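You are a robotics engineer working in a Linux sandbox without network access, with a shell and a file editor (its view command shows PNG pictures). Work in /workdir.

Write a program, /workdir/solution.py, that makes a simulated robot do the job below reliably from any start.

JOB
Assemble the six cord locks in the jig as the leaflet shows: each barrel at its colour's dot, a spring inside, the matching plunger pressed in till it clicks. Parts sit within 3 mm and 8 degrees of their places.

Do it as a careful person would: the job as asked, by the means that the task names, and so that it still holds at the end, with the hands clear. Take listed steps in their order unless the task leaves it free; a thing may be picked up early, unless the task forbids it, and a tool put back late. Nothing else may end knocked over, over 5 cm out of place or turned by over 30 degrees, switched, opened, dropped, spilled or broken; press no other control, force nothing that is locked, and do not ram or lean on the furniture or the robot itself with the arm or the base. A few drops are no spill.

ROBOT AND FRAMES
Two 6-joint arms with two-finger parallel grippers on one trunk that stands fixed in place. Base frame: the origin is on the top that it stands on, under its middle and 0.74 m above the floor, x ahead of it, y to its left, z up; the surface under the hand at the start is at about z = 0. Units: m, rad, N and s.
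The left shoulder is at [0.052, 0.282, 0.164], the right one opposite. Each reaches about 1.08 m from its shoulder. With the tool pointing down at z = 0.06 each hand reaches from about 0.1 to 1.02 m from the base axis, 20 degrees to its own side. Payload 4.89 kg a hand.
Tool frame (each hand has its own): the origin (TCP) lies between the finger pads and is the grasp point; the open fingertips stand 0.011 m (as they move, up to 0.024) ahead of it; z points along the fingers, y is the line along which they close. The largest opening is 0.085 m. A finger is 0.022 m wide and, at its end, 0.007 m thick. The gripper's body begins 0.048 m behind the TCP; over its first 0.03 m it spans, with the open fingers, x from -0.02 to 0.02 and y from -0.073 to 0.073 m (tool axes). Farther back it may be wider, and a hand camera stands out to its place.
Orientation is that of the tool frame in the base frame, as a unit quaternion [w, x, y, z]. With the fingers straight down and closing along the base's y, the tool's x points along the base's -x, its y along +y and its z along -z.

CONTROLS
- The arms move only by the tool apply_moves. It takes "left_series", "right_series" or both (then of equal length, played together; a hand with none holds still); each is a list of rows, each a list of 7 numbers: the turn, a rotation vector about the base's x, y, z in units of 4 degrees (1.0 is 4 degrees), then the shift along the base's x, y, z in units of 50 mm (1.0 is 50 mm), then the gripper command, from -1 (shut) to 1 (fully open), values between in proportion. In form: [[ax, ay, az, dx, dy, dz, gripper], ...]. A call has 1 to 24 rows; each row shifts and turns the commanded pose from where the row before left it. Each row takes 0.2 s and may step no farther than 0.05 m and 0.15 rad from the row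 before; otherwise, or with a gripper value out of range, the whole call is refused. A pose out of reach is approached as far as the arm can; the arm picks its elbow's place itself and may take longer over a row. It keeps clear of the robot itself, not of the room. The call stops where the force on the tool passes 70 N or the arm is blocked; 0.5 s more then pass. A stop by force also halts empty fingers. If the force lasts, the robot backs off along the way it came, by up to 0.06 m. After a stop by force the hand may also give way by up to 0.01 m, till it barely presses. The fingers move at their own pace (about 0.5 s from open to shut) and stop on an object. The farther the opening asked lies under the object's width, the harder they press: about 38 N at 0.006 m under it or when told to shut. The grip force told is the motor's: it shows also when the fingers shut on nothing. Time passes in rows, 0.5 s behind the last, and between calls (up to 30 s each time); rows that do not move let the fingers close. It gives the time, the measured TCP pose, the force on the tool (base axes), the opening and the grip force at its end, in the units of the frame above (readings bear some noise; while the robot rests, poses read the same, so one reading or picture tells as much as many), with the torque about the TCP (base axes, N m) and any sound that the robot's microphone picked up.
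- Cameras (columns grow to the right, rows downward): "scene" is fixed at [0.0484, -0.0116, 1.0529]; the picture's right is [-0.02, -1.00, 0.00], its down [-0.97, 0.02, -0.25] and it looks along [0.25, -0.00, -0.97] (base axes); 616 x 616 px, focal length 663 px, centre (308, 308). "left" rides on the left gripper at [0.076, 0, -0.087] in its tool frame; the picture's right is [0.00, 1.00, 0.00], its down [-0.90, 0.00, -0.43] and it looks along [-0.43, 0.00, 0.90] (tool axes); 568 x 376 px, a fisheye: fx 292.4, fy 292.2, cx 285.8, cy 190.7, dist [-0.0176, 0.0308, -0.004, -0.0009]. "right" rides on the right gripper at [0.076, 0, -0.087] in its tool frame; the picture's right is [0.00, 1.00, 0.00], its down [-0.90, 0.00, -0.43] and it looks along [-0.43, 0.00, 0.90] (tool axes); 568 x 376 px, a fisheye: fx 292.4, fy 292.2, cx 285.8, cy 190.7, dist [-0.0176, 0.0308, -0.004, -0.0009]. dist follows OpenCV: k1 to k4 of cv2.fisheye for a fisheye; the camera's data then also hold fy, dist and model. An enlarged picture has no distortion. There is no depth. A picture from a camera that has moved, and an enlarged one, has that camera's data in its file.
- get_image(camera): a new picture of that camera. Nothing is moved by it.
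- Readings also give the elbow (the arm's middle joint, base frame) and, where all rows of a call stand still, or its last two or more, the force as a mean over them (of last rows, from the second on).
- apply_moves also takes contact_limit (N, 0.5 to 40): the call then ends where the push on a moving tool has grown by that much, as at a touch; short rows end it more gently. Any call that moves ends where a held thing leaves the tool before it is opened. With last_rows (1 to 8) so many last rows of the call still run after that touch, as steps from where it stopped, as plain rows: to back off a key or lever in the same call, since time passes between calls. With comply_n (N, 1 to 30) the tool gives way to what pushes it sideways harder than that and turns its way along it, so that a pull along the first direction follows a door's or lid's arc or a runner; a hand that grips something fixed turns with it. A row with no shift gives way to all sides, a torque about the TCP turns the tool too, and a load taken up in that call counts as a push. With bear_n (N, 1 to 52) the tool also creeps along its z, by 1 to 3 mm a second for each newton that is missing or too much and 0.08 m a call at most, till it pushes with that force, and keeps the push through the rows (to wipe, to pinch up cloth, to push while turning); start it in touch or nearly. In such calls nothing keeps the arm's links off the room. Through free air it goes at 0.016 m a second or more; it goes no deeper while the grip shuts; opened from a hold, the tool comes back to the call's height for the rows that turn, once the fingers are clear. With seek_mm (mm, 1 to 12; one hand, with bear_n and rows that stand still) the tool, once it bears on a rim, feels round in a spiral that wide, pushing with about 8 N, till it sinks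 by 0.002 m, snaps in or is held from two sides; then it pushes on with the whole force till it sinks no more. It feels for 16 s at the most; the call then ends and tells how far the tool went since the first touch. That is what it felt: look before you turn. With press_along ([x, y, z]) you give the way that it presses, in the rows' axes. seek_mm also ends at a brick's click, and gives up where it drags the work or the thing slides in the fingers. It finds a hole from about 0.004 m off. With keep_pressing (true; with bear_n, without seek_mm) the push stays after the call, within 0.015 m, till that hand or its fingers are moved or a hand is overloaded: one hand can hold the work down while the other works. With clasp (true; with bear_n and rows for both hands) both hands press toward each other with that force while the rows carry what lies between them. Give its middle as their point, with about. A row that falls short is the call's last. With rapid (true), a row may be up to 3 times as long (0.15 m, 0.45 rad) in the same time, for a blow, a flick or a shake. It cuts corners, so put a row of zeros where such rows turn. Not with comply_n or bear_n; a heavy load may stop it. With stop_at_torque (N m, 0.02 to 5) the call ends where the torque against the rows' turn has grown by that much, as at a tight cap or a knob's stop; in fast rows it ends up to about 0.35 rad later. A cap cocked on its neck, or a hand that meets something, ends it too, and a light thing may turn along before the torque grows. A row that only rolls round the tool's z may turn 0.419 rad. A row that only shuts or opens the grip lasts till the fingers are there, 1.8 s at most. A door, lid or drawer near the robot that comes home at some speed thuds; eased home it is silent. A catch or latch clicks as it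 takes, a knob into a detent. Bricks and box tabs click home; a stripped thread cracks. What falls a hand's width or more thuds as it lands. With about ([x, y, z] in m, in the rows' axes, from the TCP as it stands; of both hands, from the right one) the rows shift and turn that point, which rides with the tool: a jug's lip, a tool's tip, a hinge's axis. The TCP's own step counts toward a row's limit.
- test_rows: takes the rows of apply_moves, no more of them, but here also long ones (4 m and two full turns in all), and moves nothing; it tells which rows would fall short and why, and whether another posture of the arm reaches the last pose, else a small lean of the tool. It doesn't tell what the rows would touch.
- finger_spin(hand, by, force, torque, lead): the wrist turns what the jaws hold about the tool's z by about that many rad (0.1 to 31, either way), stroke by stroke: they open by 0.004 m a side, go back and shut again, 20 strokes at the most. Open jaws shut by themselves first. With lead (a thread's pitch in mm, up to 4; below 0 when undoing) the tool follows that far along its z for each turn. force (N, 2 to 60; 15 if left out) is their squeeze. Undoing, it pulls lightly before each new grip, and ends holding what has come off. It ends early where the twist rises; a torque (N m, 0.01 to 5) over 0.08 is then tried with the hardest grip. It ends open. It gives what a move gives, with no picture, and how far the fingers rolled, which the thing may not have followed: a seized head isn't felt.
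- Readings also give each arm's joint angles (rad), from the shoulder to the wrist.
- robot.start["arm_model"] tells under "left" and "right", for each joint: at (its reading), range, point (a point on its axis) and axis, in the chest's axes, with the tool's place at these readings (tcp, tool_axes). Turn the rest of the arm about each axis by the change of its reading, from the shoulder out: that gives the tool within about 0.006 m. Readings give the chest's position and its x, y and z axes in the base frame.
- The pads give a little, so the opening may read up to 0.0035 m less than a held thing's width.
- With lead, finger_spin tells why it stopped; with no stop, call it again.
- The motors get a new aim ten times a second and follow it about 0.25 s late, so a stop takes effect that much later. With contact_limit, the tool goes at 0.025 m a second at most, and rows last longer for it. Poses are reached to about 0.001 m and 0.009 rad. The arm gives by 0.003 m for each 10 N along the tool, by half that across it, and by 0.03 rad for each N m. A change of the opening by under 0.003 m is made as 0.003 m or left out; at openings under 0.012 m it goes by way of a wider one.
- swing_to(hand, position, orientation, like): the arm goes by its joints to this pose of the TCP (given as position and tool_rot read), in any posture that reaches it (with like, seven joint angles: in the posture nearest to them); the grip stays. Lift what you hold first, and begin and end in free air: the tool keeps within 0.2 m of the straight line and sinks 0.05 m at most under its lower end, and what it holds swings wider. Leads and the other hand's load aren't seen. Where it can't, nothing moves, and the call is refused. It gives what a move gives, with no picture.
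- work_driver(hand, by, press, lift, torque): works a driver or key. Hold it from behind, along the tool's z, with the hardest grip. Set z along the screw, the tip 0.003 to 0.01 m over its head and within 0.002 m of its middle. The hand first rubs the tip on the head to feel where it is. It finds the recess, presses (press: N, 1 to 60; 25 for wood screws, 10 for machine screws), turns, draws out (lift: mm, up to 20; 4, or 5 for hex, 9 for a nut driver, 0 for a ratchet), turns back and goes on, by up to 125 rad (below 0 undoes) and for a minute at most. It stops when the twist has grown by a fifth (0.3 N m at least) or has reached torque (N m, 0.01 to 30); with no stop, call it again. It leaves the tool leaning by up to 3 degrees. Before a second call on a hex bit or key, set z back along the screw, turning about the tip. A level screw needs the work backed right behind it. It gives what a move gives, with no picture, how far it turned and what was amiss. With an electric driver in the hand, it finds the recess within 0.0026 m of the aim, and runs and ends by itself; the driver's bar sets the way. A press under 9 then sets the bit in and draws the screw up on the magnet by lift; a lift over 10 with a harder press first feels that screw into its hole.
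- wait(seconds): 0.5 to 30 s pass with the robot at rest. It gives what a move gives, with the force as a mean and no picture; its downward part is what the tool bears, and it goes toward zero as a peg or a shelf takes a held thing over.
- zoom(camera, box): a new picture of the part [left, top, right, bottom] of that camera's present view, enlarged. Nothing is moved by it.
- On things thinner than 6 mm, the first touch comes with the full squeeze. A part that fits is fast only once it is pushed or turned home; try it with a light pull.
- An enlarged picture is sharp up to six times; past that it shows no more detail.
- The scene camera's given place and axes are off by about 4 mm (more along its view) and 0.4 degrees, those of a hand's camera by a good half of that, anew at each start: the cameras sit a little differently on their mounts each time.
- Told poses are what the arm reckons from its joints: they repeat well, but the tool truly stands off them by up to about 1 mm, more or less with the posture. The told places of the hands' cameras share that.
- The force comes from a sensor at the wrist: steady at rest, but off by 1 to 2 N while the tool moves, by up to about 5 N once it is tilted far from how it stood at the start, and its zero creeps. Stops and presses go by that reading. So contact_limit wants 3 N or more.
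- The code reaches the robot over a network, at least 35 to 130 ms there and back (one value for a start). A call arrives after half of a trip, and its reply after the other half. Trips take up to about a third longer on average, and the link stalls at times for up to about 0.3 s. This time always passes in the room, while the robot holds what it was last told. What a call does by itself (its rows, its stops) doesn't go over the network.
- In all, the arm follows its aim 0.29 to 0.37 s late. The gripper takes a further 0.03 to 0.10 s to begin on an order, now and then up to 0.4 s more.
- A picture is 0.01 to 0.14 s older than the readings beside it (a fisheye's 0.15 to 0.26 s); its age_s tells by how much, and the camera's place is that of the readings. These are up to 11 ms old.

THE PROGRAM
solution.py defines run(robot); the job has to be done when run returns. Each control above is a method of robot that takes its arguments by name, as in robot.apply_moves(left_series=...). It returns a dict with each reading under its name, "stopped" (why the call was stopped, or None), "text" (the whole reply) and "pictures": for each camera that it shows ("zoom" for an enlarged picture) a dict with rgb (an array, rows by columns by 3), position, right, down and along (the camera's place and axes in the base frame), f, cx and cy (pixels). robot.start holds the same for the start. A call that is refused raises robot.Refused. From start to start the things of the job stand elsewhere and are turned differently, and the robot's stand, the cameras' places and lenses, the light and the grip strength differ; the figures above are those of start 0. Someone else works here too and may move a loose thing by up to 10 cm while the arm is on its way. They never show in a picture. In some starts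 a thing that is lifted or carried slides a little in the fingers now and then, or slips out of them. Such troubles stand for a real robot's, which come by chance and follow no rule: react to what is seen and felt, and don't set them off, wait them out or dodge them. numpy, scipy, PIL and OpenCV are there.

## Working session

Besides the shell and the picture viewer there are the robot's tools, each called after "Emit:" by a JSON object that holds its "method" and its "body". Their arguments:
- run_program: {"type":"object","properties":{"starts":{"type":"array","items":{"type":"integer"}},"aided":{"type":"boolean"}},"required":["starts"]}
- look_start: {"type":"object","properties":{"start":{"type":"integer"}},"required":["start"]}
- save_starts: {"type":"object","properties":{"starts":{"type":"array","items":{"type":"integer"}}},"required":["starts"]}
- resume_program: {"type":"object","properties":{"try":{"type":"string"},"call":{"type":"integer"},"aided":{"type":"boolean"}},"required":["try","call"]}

Start 0 reads:
t: 0.0
left_position: [0.5657, 0.2565, 0.3152]
left_tool_rot: [0.0, 0.0, 1.0, 0.0]
left_force: [0.0, 0.0, 0.0]
left_torque: [0.0, 0.0, 0.0]
left_finger_gap: 0.0851
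left_finger_force: 0.1
left_joint angles: [0.058, 0.056, 0.0, 1.595, 1.651, 1.571, 0.058]
left_elbow: [0.0831, 0.4118, 0.588]
right_position: [0.5481, -0.2343, 0.3293]
right_tool_rot: [0.0, 0.0, 1.0, 0.0]
right_force: [0.0, 0.0, 0.0]
right_torque: [0.0, 0.0, 0.0]
right_finger_gap: 0.0851
right_finger_force: 0.2
right_joint angles: [0.105, 0.031, 0.0, 1.585, 1.614, 1.571, 0.105]
right_elbow: [0.0731, -0.412, 0.589]
chest position: [-0.0001, 0.0002, 0.164]
chest axes: [[1.0, -0.0002, 0.0], [0.0002, 1.0, 0.0], [0.0, 0.0, 1.0]]
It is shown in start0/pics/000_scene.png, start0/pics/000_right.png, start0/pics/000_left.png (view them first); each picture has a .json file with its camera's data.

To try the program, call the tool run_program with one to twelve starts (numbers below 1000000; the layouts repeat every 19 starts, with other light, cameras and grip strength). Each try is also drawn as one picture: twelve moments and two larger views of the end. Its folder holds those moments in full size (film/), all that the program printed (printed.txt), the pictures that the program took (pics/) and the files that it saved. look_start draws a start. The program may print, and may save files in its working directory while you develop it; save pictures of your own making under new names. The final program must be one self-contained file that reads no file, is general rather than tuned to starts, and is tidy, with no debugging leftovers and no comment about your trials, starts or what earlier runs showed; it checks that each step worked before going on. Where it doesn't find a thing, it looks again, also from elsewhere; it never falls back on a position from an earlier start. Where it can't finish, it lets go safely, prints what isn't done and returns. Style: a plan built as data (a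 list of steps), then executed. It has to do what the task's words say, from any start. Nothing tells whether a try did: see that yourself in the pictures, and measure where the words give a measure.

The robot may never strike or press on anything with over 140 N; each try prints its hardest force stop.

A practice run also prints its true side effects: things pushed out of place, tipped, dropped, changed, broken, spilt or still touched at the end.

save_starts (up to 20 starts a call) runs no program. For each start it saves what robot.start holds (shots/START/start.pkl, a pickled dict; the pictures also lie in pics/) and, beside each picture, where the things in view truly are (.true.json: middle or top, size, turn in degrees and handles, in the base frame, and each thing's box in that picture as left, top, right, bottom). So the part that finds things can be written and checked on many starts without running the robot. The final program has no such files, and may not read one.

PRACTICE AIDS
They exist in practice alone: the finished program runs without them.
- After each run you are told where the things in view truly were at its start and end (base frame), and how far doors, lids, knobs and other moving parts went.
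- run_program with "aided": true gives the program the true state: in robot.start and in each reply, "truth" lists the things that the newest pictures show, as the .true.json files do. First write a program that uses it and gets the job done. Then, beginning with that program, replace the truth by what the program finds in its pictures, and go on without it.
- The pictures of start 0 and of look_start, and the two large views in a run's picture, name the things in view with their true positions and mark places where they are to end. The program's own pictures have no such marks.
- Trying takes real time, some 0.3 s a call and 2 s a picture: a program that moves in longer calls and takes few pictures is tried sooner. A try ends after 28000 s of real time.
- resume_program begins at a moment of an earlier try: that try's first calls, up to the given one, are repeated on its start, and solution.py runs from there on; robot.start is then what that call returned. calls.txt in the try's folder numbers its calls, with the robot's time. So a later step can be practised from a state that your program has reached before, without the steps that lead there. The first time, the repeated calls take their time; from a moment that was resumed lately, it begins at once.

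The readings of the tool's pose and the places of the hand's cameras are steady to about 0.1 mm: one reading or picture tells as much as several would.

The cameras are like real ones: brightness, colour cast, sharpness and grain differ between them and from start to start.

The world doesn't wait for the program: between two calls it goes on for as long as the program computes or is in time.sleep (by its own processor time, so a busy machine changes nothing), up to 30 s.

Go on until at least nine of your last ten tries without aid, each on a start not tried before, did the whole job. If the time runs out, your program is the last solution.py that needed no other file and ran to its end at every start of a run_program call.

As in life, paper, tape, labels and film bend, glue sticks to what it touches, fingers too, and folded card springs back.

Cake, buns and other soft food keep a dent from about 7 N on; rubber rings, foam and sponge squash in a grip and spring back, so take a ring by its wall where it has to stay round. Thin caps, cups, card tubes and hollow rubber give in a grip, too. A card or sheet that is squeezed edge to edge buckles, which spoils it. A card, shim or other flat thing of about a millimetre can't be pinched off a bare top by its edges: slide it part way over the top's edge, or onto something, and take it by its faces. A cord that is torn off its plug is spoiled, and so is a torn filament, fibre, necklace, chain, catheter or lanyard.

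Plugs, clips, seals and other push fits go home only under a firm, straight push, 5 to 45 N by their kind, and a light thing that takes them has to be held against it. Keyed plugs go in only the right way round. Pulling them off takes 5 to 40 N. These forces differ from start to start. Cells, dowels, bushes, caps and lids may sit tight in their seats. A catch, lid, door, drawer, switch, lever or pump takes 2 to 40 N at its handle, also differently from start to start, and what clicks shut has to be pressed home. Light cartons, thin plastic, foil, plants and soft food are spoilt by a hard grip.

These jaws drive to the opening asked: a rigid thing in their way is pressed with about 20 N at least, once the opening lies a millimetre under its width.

```bash
cd /workdir; ls -laR . | head -50; for f in start0/pics/*.json; do echo $f; cat $f; echo; done; nproc; free -g; python3 -c "import cv2, scipy, numpy; print(cv2.__version__, scipy.__version__, numpy.__version__)"
```

```text
.:
total 16
drwxr-xr-x  4 agent agent 4096 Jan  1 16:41 .
drwxr-xr-x 22 root  root  4096 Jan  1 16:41 ..
drwxr-xr-x  2 agent agent 4096 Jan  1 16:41 pics
drwxr-xr-x  3 agent agent 4096 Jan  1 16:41 start0

./pics:
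total 8
drwxr-xr-x 2 agent agent 4096 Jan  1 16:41 .
drwxr-xr-x 4 agent agent 4096 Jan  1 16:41 ..

./start0:
total 12
drwxr-xr-x 3 agent agent 4096 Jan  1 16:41 .
drwxr-xr-x 4 agent agent 4096 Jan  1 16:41 ..
drwxr-xr-x 2 agent agent 4096 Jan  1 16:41 pics

./start0/pics:
total 1152
drwxr-xr-x 2 agent agent   4096 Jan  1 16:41 .
drwxr-xr-x 3 agent agent   4096 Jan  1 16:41 ..
-rw-r--r-- 1 agent agent    272 Jan  1  1970 000_left.json
-rw-r--r-- 1 agent agent 257981 Jan  1  1970 000_left.png
-rw-r--r-- 1 agent agent    269 Jan  1  1970 000_right.json
-rw-r--r-- 1 agent agent 349226 Jan  1  1970 000_right.png
-rw-r--r-- 1 agent agent    200 Jan  1  1970 000_scene.json
-rw-r--r-- 1 agent agent 544801 Jan  1  1970 000_scene.png
start0/pics/000_left.json
{"position": [0.4897, 0.2562, 0.4026], "right": [0.0008, 1.0, 0.0004], "down": [0.9024, -0.001, 0.4311], "along": [0.4311, -0.0001, -0.9024], "f": 292.4, "cx": 285.8, "cy": 190.7, "fy": 292.2, "dist": [-0.0176, 0.0308, -0.004, -0.0009], "model": "fisheye", "age_s": 0.192}
start0/pics/000_right.json
{"position": [0.4734, -0.2348, 0.416], "right": [0.001, 1.0, 0.0005], "down": [0.9028, -0.0011, 0.4301], "along": [0.4301, -0.0, -0.9028], "f": 292.4, "cx": 285.8, "cy": 190.7, "fy": 292.2, "dist": [-0.0176, 0.0308, -0.004, -0.0009], "model": "fisheye", "age_s": 0.236}
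start0/pics/000_scene.json
{"position": [0.0484, -0.0116, 1.0529], "right": [-0.0157, -0.9999, 0.0], "down": [-0.9685, 0.0152, -0.2487], "along": [0.2487, -0.0039, -0.9686], "f": 662.9, "cx": 308.0, "cy": 308.0, "age_s": 0.126}
2
               total        used        free      shared  buff/cache   available
Mem:               3           0           3           0           0           3
Swap:              0           0           0
4.12.0 1.16.1 2.3.5
```

View /workdir/start0/pics/000_scene.png

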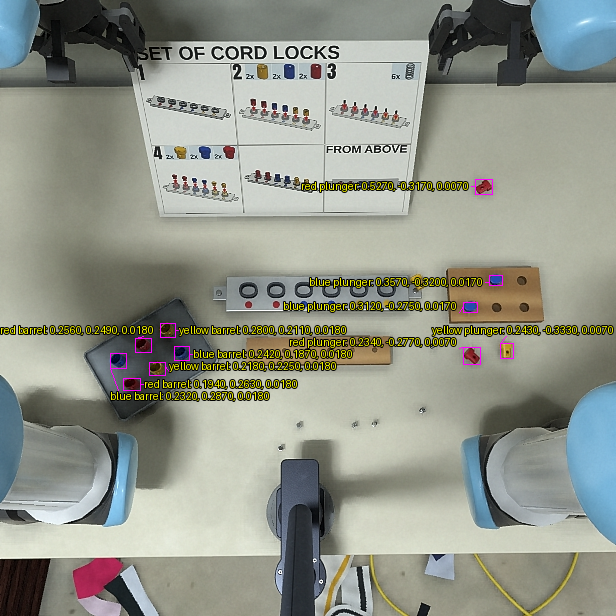

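View /workdir/start0/pics/000_right.png

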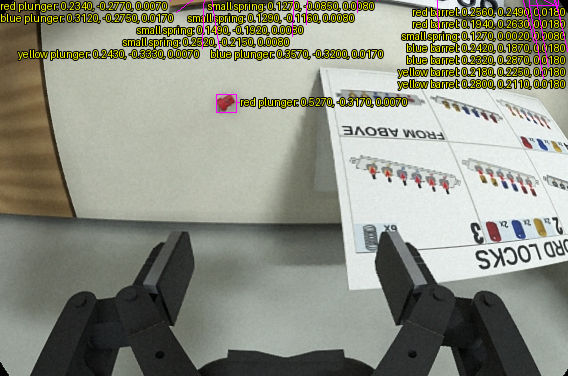

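View /workdir/start0/pics/000_left.png

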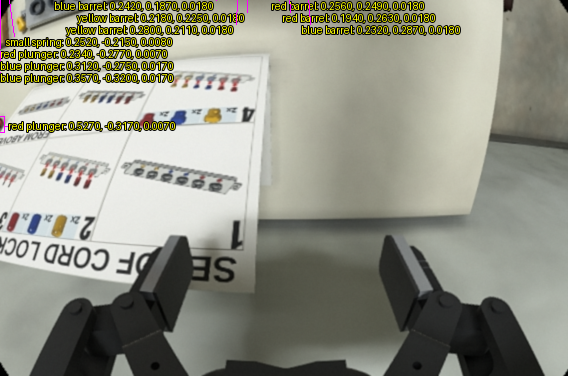

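Emit:
{"method": "save_starts", "body": {"starts": [0,1,2,3,4,5,6,7,8,9,10,11,12,13,14,15,16,17,18]}}

```text
shots/0: start.pkl, pics/000_scene.true.json, pics/000_right.true.json, pics/000_left.true.json
shots/1: start.pkl, pics/000_scene.true.json, pics/000_right.true.json, pics/000_left.true.json
shots/2: start.pkl, pics/000_scene.true.json, pics/000_right.true.json, pics/000_left.true.json
shots/3: start.pkl, pics/000_scene.true.json, pics/000_right.true.json, pics/000_left.true.json
shots/4: start.pkl, pics/000_scene.true.json, pics/000_right.true.json, pics/000_left.true.json
shots/5: start.pkl, pics/000_scene.true.json, pics/000_right.true.json, pics/000_left.true.json
shots/6: start.pkl, pics/000_scene.true.json, pics/000_right.true.json, pics/000_left.true.json
shots/7: start.pkl, pics/000_scene.true.json, pics/000_right.true.json, pics/000_left.true.json
shots/8: start.pkl, pics/000_scene.true.json, pics/000_right.true.json, pics/000_left.true.json
shots/9: start.pkl, pics/000_scene.true.json, pics/000_right.true.json, pics/000_left.true.json
shots/10: start.pkl, pics/000_scene.true.json, pics/000_right.true.json, pics/000_left.true.json
shots/11: start.pkl, pics/000_scene.true.json, pics/000_right.true.json, pics/000_left.true.json
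shots/12: start.pkl, pics/000_scene.true.json, pics/000_right.true.json, pics/000_left.true.json
shots/13: start.pkl, pics/000_scene.true.json, pics/000_right.true.json, pics/000_left.true.json
shots/14: start.pkl, pics/000_scene.true.json, pics/000_right.true.json, pics/000_left.true.json
shots/15: start.pkl, pics/000_scene.true.json, pics/000_right.true.json, pics/000_left.true.json
shots/16: start.pkl, pics/000_scene.true.json, pics/000_right.true.json, pics/000_left.true.json
shots/17: start.pkl, pics/000_scene.true.json, pics/000_right.true.json, pics/000_left.true.json
shots/18: start.pkl, pics/000_scene.true.json, pics/000_right.true.json, pics/000_left.true.json
```

Emit:
{"method": "look_start", "body": {"start": 1}}

```text
t: 0.0
left_position: [0.6437, 0.3182, 0.2753]
left_tool_rot: [0.0, 0.0, 1.0, 0.0]
left_force: [0.0, 0.0, 0.0]
left_torque: [0.0, 0.0, 0.0]
left_finger_gap: 0.0852
left_finger_force: 0.1
left_joint angles: [-0.056, 0.213, 0.0, 1.517, 1.73, 1.571, -0.056]
left_elbow: [0.15, 0.4179, 0.5791]
right_position: [0.4976, -0.2593, 0.2933]
right_tool_rot: [0.0, 0.001, 1.0, 0.0]
right_force: [0.0, 0.0, 0.0]
right_torque: [0.0, 0.0, 0.0]
right_finger_gap: 0.0852
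right_finger_force: 0.0
right_joint angles: [0.061, -0.099, 0.0, 1.801, 1.702, 1.571, 0.061]
right_elbow: [0.0169, -0.4159, 0.5871]
chest position: [-0.0001, 0.0001, 0.1639]
chest axes: [[1.0, -0.0002, 0.0], [0.0002, 1.0, 0.0], [0.0, 0.0, 1.0]]
pictures: runs/002_start1/pics/000_scene.png, runs/002_start1/pics/000_right.png, runs/002_start1/pics/000_left.png
```

```bash
cd /workdir; ls -R shots/0; cat shots/0/pics/000_scene.true.json; python3 -c "
import pickle
s=pickle.load(open('shots/0/start.pkl','rb'))
for k,v in s.items():
    if k!='pictures': print(k, ':', v)
print({k:{kk:(vv if kk!='rgb' else vv.shape) for kk,vv in v.items()} for k,v in s['pictures'].items()})
"
```

```text
shots/0:
pics
start.pkl

shots/0/pics:
000_left.json
000_left.png
000_left.true.json
000_right.json
000_right.png
000_right.true.json
000_scene.json
000_scene.png
000_scene.true.json
{"time_s": 0.0, "things": [{"name": "red barrel", "centre": [0.256, 0.249, 0.018], "size": [0.02, 0.015, 0.027], "yaw": -50.0, "tilt": 0, "foot_top_z": [0.004, 0.031], "box": [135, 338, 151, 352]}, {"name": "red barrel", "centre": [0.194, 0.263, 0.018], "size": [0.02, 0.015, 0.027], "yaw": -72.0, "tilt": 0, "foot_top_z": [0.004, 0.031], "box": [123, 378, 140, 390]}, {"name": "small spring", "centre": [0.127, 0.002, 0.008], "size": [0.008, 0.008, 0.016], "yaw": 114.0, "tilt": 0, "foot_top_z": [0.0, 0.016]}, {"name": "blue barrel", "centre": [0.242, 0.187, 0.018], "size": [0.02, 0.015, 0.027], "yaw": -55.0, "tilt": 0, "foot_top_z": [0.004, 0.031], "box": [174, 346, 189, 360]}, {"name": "small spring", "centre": [0.127, -0.085, 0.008], "size": [0.008, 0.008, 0.016], "yaw": 10.0, "tilt": 0, "foot_top_z": [0.0, 0.016]}, {"name": "blue barrel", "centre": [0.232, 0.287, 0.018], "size": [0.02, 0.015, 0.027], "yaw": -38.0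, "tilt": 0, "foot_top_z": [0.004, 0.031], "box": [110, 353, 126, 368]}, {"name": "small spring", "centre": [0.129, -0.116, 0.008], "size": [0.008, 0.008, 0.016], "yaw": 62.0, "tilt": 0, "foot_top_z": [0.0, 0.016]}, {"name": "yellow barrel", "centre": [0.218, 0.225, 0.018], "size": [0.02, 0.015, 0.027], "yaw": -64.0, "tilt": 0, "foot_top_z": [0.004, 0.031], "box": [149, 362, 165, 375]}, {"name": "small spring", "centre": [0.149, -0.192, 0.008], "size": [0.008, 0.008, 0.016], "yaw": -96.0, "tilt": 0, "foot_top_z": [0.0, 0.016]}, {"name": "yellow barrel", "centre": [0.28, 0.211, 0.018], "size": [0.02, 0.015, 0.027], "yaw": -47.0, "tilt": 0, "foot_top_z": [0.004, 0.031], "box": [160, 323, 175, 337]}, {"name": "small spring", "centre": [0.252, -0.215, 0.008], "size": [0.008, 0.008, 0.016], "yaw": -161.0, "tilt": 0, "foot_top_z": [0.0, 0.016]}, {"name": "red plunger", "centre": [0.234, -0.277, 0.007], "size": [0.02, 0.015, 0.023], "yaw": 139.0, "tilt": 80, "foot_top_z": [-0.004, 0.018], "box": [463, 347, 480, 364]}, {"name": "red plunger", "centre": [0.527, -0.317, 0.007], "size": [0.02, 0.015, 0.023], "yaw": 27.0, "tilt": 80, "foot_top_z": [-0.004, 0.018], "box": [475, 179, 492, 194]}, {"name": "blue plunger", "centre": [0.312, -0.275, 0.017], "size": [0.02, 0.015, 0.023], "yaw": -90.0, "tilt": 0, "foot_top_z": [0.005, 0.028], "box": [463, 302, 477, 312]}, {"name": "blue plunger", "centre": [0.357, -0.32, 0.017], "size": [0.02, 0.015, 0.023], "yaw": -90.0, "tilt": 0, "foot_top_z": [0.005, 0.028], "box": [489, 275, 502, 285]}, {"name": "yellow plunger", "centre": [0.243, -0.333, 0.007], "size": [0.02, 0.015, 0.023], "yaw": 93.0, "tilt": 80, "foot_top_z": [-0.004, 0.018], "box": [500, 343, 513, 358]}]}stopped : None
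text : t: 0.0
left_position: [0.5657, 0.2565, 0.3152]
left_tool_rot: [0.0, 0.0, 1.0, 0.0]
left_force: [0.0, 0.0, 0.0]
left_torque: [0.0, 0.0, 0.0]
left_finger_gap: 0.0851
left_finger_force: 0.1
left_joint angles: [0.058, 0.056, 0.0, 1.595, 1.651, 1.571, 0.058]
left_elbow: [0.0831, 0.4118, 0.588]
right_position: [0.5481, -0.2343, 0.3293]
right_tool_rot: [0.0, 0.0, 1.0, 0.0]
right_force: [0.0, 0.0, 0.0]
right_torque: [0.0, 0.0, 0.0]
right_finger_gap: 0.0851
right_finger_force: 0.2
right_joint angles: [0.105, 0.031, 0.0, 1.585, 1.614, 1.571, 0.105]
right_elbow: [0.0731, -0.412, 0.589]
chest position: [-0.0001, 0.0002, 0.164]
chest axes: [[1.0, -0.0002, 0.0], [0.0002, 1.0, 0.0], [0.0, 0.0, 1.0]]
t : 0.0
left_position : [0.5657, 0.2565, 0.3152]
left_tool_rot : [0.0, 0.0, 1.0, 0.0]
left_force : [0.0, 0.0, 0.0]
left_torque : [0.0, 0.0, 0.0]
left_finger_gap : 0.0851
left_finger_force : 0.1
left_joint angles : [0.058, 0.056, 0.0, 1.595, 1.651, 1.571, 0.058]
left_elbow : [0.0831, 0.4118, 0.588]
right_position : [0.5481, -0.2343, 0.3293]
right_tool_rot : [0.0, 0.0, 1.0, 0.0]
right_force : [0.0, 0.0, 0.0]
right_torque : [0.0, 0.0, 0.0]
right_finger_gap : 0.0851
right_finger_force : 0.2
right_joint angles : [0.105, 0.031, 0.0, 1.585, 1.614, 1.571, 0.105]
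right_elbow : [0.0731, -0.412, 0.589]
chest position : [-0.0001, 0.0002, 0.164]
chest axes : [[1.0, -0.0002, 0.0], [0.0002, 1.0, 0.0], [0.0, 0.0, 1.0]]
arm_model : {'left': {'at': [0.05777, 0.05515, 0.0, 1.59558, 1.65126, 1.57045, 0.05742], 'range': [[-2.96706, 2.96706], [-1.65806, 1.95477], [0.0, 0.0], [0.03491, 2.86234], [-1.15192, 4.76475], [-2.96706, 2.96706], [-3.05433, 3.05433]], 'point': [[0.06, 0.42, 0.0], [0.052, 0.2822, 0.0], [0.052, 0.2822, 0.0], [0.083, 0.4117, 0.4244], [0.4731, 0.3891, 0.3931], [0.4658, 0.2623, 0.3931], [0.5656, 0.2565, 0.2932]], 'axis': [[0.0, 0.0, -1.0], [0.0577, 0.9983, 0.0], [0.0, 0.0, 0.0], [0.0577, 0.9983, 0.0], [-0.0577, -0.9983, 0.0], [0.9983, -0.0577, 0.0006], [-0.0005, 0.0003, 1.0]], 'slides': [False, False, False, False, False, False, False], 'tcp': [0.5657, 0.2565, 0.1511], 'tool_axes': [[-1.0, 0.0002, -0.0005], [0.0002, 1.0, -0.0003], [0.0005, -0.0003, -1.0]]}, 'right': {'at': [0.1042, 0.03159, 0.0, 1.58406, 1.6153, 1.5708, 0.10437], 'range': [[-2.96706, 2.96706], [-1.65806, 1.95477], [0.0, 0.0], [0.03491, 2.86234], [-1.15192, 4.76475], [-2.96706, 2.96706], [-3.05433, 3.05433]], 'point': [[0.06, -0.42, 0.0], [0.0456, -0.2827, 0.0], [0.0456, -0.2827, 0.0], [0.0726, -0.4116, 0.4248], [0.4621, -0.3709, 0.4073], [0.4489, -0.2446, 0.4073], [0.5483, -0.2342, 0.3072]], 'axis': [[0.0, 0.0, 1.0], [-0.104, 0.9946, 0.0], [0.0, 0.0, 0.0], [-0.104, 0.9946, 0.0], [0.104, -0.9946, 0.0], [-0.9946, -0.104, 0.0003], [-0.0003, 0.0, -1.0]], 'slides': [False, False, False, False, False, False, False], 'tcp': [0.5483, -0.2342, 0.1652], 'tool_axes': [[-1.0, 0.0001, 0.0003], [0.0001, 1.0, 0.0], [-0.0003, 0.0, -1.0]]}}
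{'scene': {'position': array([ 0.0484, -0.0116,  1.0529]), 'right': array([-0.0157, -0.9999,  0.    ]), 'down': array([-0.9685,  0.0152, -0.2487]), 'along': array([ 0.2487, -0.0039, -0.9686]), 'f': 662.9, 'cx': 308.0, 'cy': 308.0, 'age_s': 0.126, 'rgb': (616, 616, 3)}, 'right': {'position': array([ 0.4734, -0.2348,  0.416 ]), 'right': array([1.e-03, 1.e+00, 5.e-04]), 'down': array([ 0.9028, -0.0011,  0.4301]), 'along': array([ 0.4301, -0.    , -0.9028]), 'f': 292.4, 'cx': 285.8, 'cy': 190.7, 'fy': 292.2, 'dist': array([-0.0176,  0.0308, -0.004 , -0.0009]), 'model': 'fisheye', 'age_s': 0.236, 'rgb': (376, 568, 3)}, 'left': {'position': array([0.4897, 0.2562, 0.4026]), 'right': array([8.e-04, 1.e+00, 4.e-04]), 'down': array([ 0.9024, -0.001 ,  0.4311]), 'along': array([ 4.311e-01, -1.000e-04, -9.024e-01]), 'f': 292.4, 'cx': 285.8, 'cy': 190.7, 'fy': 292.2, 'dist': array([-0.0176,  0.0308, -0.004 , -0.0009]), 'model': 'fisheye', 'age_s': 0.192, 'rgb': (376, 568, 3)}}
```

View /workdir/runs/002_start1/pics/000_scene.png

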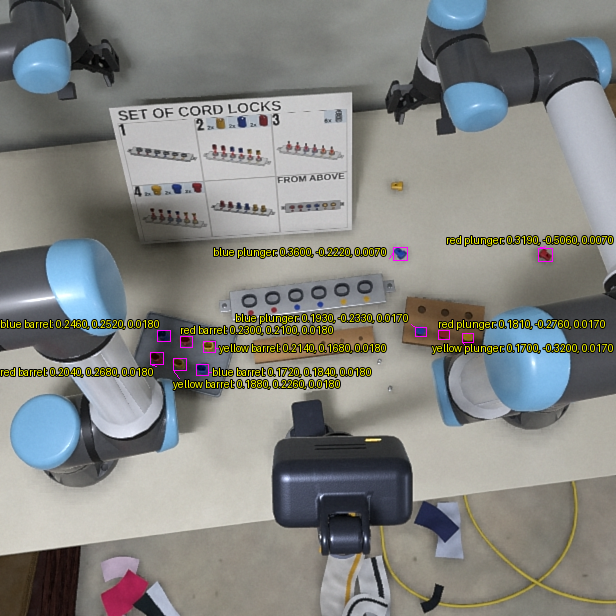

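```bash
cd /workdir; mkdir -p v; cat > mont.py <<'E'
import pickle, numpy as np, cv2, sys
ims=[]
for i in range(19):
    s=pickle.load(open(f'shots/{i}/start.pkl','rb'))
    p=s['pictures']['scene']
    im=p['rgb'][:,:,::-1].copy()
    print(i, im.shape, p['position'], p['along'], p['f'], s['left_position'], s['right_position'], s['chest position'], s['pictures']['left']['rgb'].shape, s['pictures']['left']['f'], s['pictures']['left'].get('model'))
    cv2.putText(im,str(i),(10,30),0,1,(0,0,255),2)
    ims.append(cv2.resize(im,(616,616)))
ims.append(ims[0]*0)
for k in range(0,20,4):
    g=ims[k:k+4]
    cv2.imwrite(f'v/m{k//4}.png',np.vstack([np.hstack(g[:2]),np.hstack(g[2:])]))
E
python3 mont.py
```

```text
0 (616, 616, 3) [ 0.0484 -0.0116  1.0529] [ 0.2487 -0.0039 -0.9686] 662.9 [0.5657, 0.2565, 0.3152] [0.5481, -0.2343, 0.3293] [-0.0001, 0.0002, 0.164] (376, 568, 3) 292.4 fisheye
1 (616, 616, 3) [-0.1611  0.0251  1.4632] [ 0.2886 -0.0351 -0.9568] 788.8 [0.6437, 0.3182, 0.2753] [0.4976, -0.2593, 0.2933] [-0.0001, 0.0001, 0.1639] (376, 568, 3) 292.4 fisheye
2 (616, 616, 3) [-0.0965  0.016   0.8448] [ 0.4627  0.1166 -0.8788] 288.0 [0.1576, 0.7986, 0.2989] [0.4699, 0.0664, 0.2579] [0.0, -0.0, 0.1641] (376, 568, 3) 292.4 fisheye
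3 (616, 616, 3) [-0.0845  0.0573  1.1141] [ 0.4225 -0.0122 -0.9063] 677.6 [0.6362, 0.4159, 0.2842] [0.5466, -0.1266, 0.2673] [-0.0001, -0.0002, 0.1641] (376, 568, 3) 292.4 fisheye
4 (616, 616, 3) [ 0.0604 -0.82    0.3892] [ 0.2472  0.9158 -0.3166] 808.4 [0.5281, 0.4855, 0.2711] [0.3878, 0.0254, 0.3433] [0.0001, 0.0001, 0.1641] (376, 568, 3) 292.4 fisheye
5 (616, 616, 3) [-0.0371 -0.0433  1.0639] [ 0.2766  0.0724 -0.9582] 639.9 [0.4553, 0.4483, 0.2571] [0.474, -0.0071, 0.2609] [-0.0002, 0.0, 0.164] (376, 568, 3) 292.4 fisheye
6 (616, 616, 3) [-0.0548 -0.013   1.153 ] [ 0.2613  0.0658 -0.963 ] 576.3 [0.5206, 0.5113, 0.2955] [0.4745, 0.0049, 0.243] [0.0001, -0.0, 0.1643] (376, 568, 3) 292.4 fisheye
7 (616, 616, 3) [-0.1016 -0.0019  0.8386] [ 0.3876 -0.0131 -0.9217] 240.4 [0.5191, 0.4624, 0.3225] [0.5528, -0.0962, 0.3337] [-0.0, 0.0002, 0.164] (376, 568, 3) 292.4 fisheye
8 (616, 616, 3) [0.0323 1.0388 0.9312] [ 0.2114 -0.7339 -0.6456] 846.2 [0.4865, 0.3821, 0.3322] [0.5553, -0.0768, 0.3039] [0.0, -0.0001, 0.1639] (376, 568, 3) 292.4 fisheye
9 (616, 616, 3) [-0.1005  0.0099  0.8402] [ 0.4065  0.067  -0.9112] 247.7 [0.317, 0.7817, 0.2482] [0.4746, -0.006, 0.2711] [-0.0001, -0.0, 0.164] (376, 568, 3) 292.4 fisheye
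10 (616, 616, 3) [0.0128 0.0045 1.0352] [ 0.2498 -0.0613 -0.9664] 607.0 [0.5288, 0.1885, 0.2675] [0.5052, -0.2442, 0.2994] [-0.0, -0.0001, 0.164] (376, 568, 3) 292.4 fisheye
11 (616, 616, 3) [0.1022 0.835  0.5183] [ 0.218  -0.8556 -0.4694] 486.2 [0.5656, 0.3437, 0.2489] [0.6187, -0.1719, 0.2569] [-0.0001, -0.0002, 0.1641] (376, 568, 3) 292.4 fisheye
12 (616, 616, 3) [-0.0946  0.0048  0.8448] [ 0.4768  0.0342 -0.8784] 232.6 [0.4314, 0.4863, 0.2616] [0.4747, 0.0009, 0.3378] [-0.0001, 0.0001, 0.164] (376, 568, 3) 292.4 fisheye
13 (616, 616, 3) [0.0601 1.1316 0.6953] [ 0.2261 -0.8698 -0.4385] 739.2 [0.6169, 0.3222, 0.2968] [0.5762, -0.2369, 0.348] [-0.0001, 0.0, 0.1638] (376, 568, 3) 292.4 fisheye
14 (616, 616, 3) [-0.0992  0.0112  0.8414] [ 0.4234  0.0777 -0.9026] 306.6 [0.2876, 0.7655, 0.33] [0.4688, 0.0722, 0.2411] [-0.0, 0.0, 0.1641] (376, 568, 3) 292.4 fisheye
15 (616, 616, 3) [ 0.0519 -0.7304  0.4551] [ 0.3336  0.8505 -0.4067] 724.5 [0.5139, 0.3733, 0.2576] [0.4746, -0.0025, 0.2638] [0.0, 0.0, 0.164] (376, 568, 3) 292.4 fisheye
16 (616, 616, 3) [0.0256 0.6699 0.609 ] [ 0.3999 -0.7152 -0.5732] 738.4 [0.5287, 0.1873, 0.3408] [0.5828, -0.3427, 0.2667] [0.0001, -0.0002, 0.164] (376, 568, 3) 292.4 fisheye
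17 (616, 616, 3) [ 0.0137 -0.0203  1.0898] [ 0.2949  0.0193 -0.9553] 634.9 [0.5734, 0.3531, 0.2797] [0.5322, -0.1764, 0.2508] [0.0, -0.0002, 0.164] (376, 568, 3) 292.4 fisheye
18 (616, 616, 3) [ 0.1169 -0.7108  0.7319] [ 0.1791  0.6803 -0.7107] 846.2 [0.2021, 0.7784, 0.3331] [0.474, 0.0268, 0.2757] [-0.0, -0.0001, 0.164] (376, 568, 3) 292.4 fisheye
```

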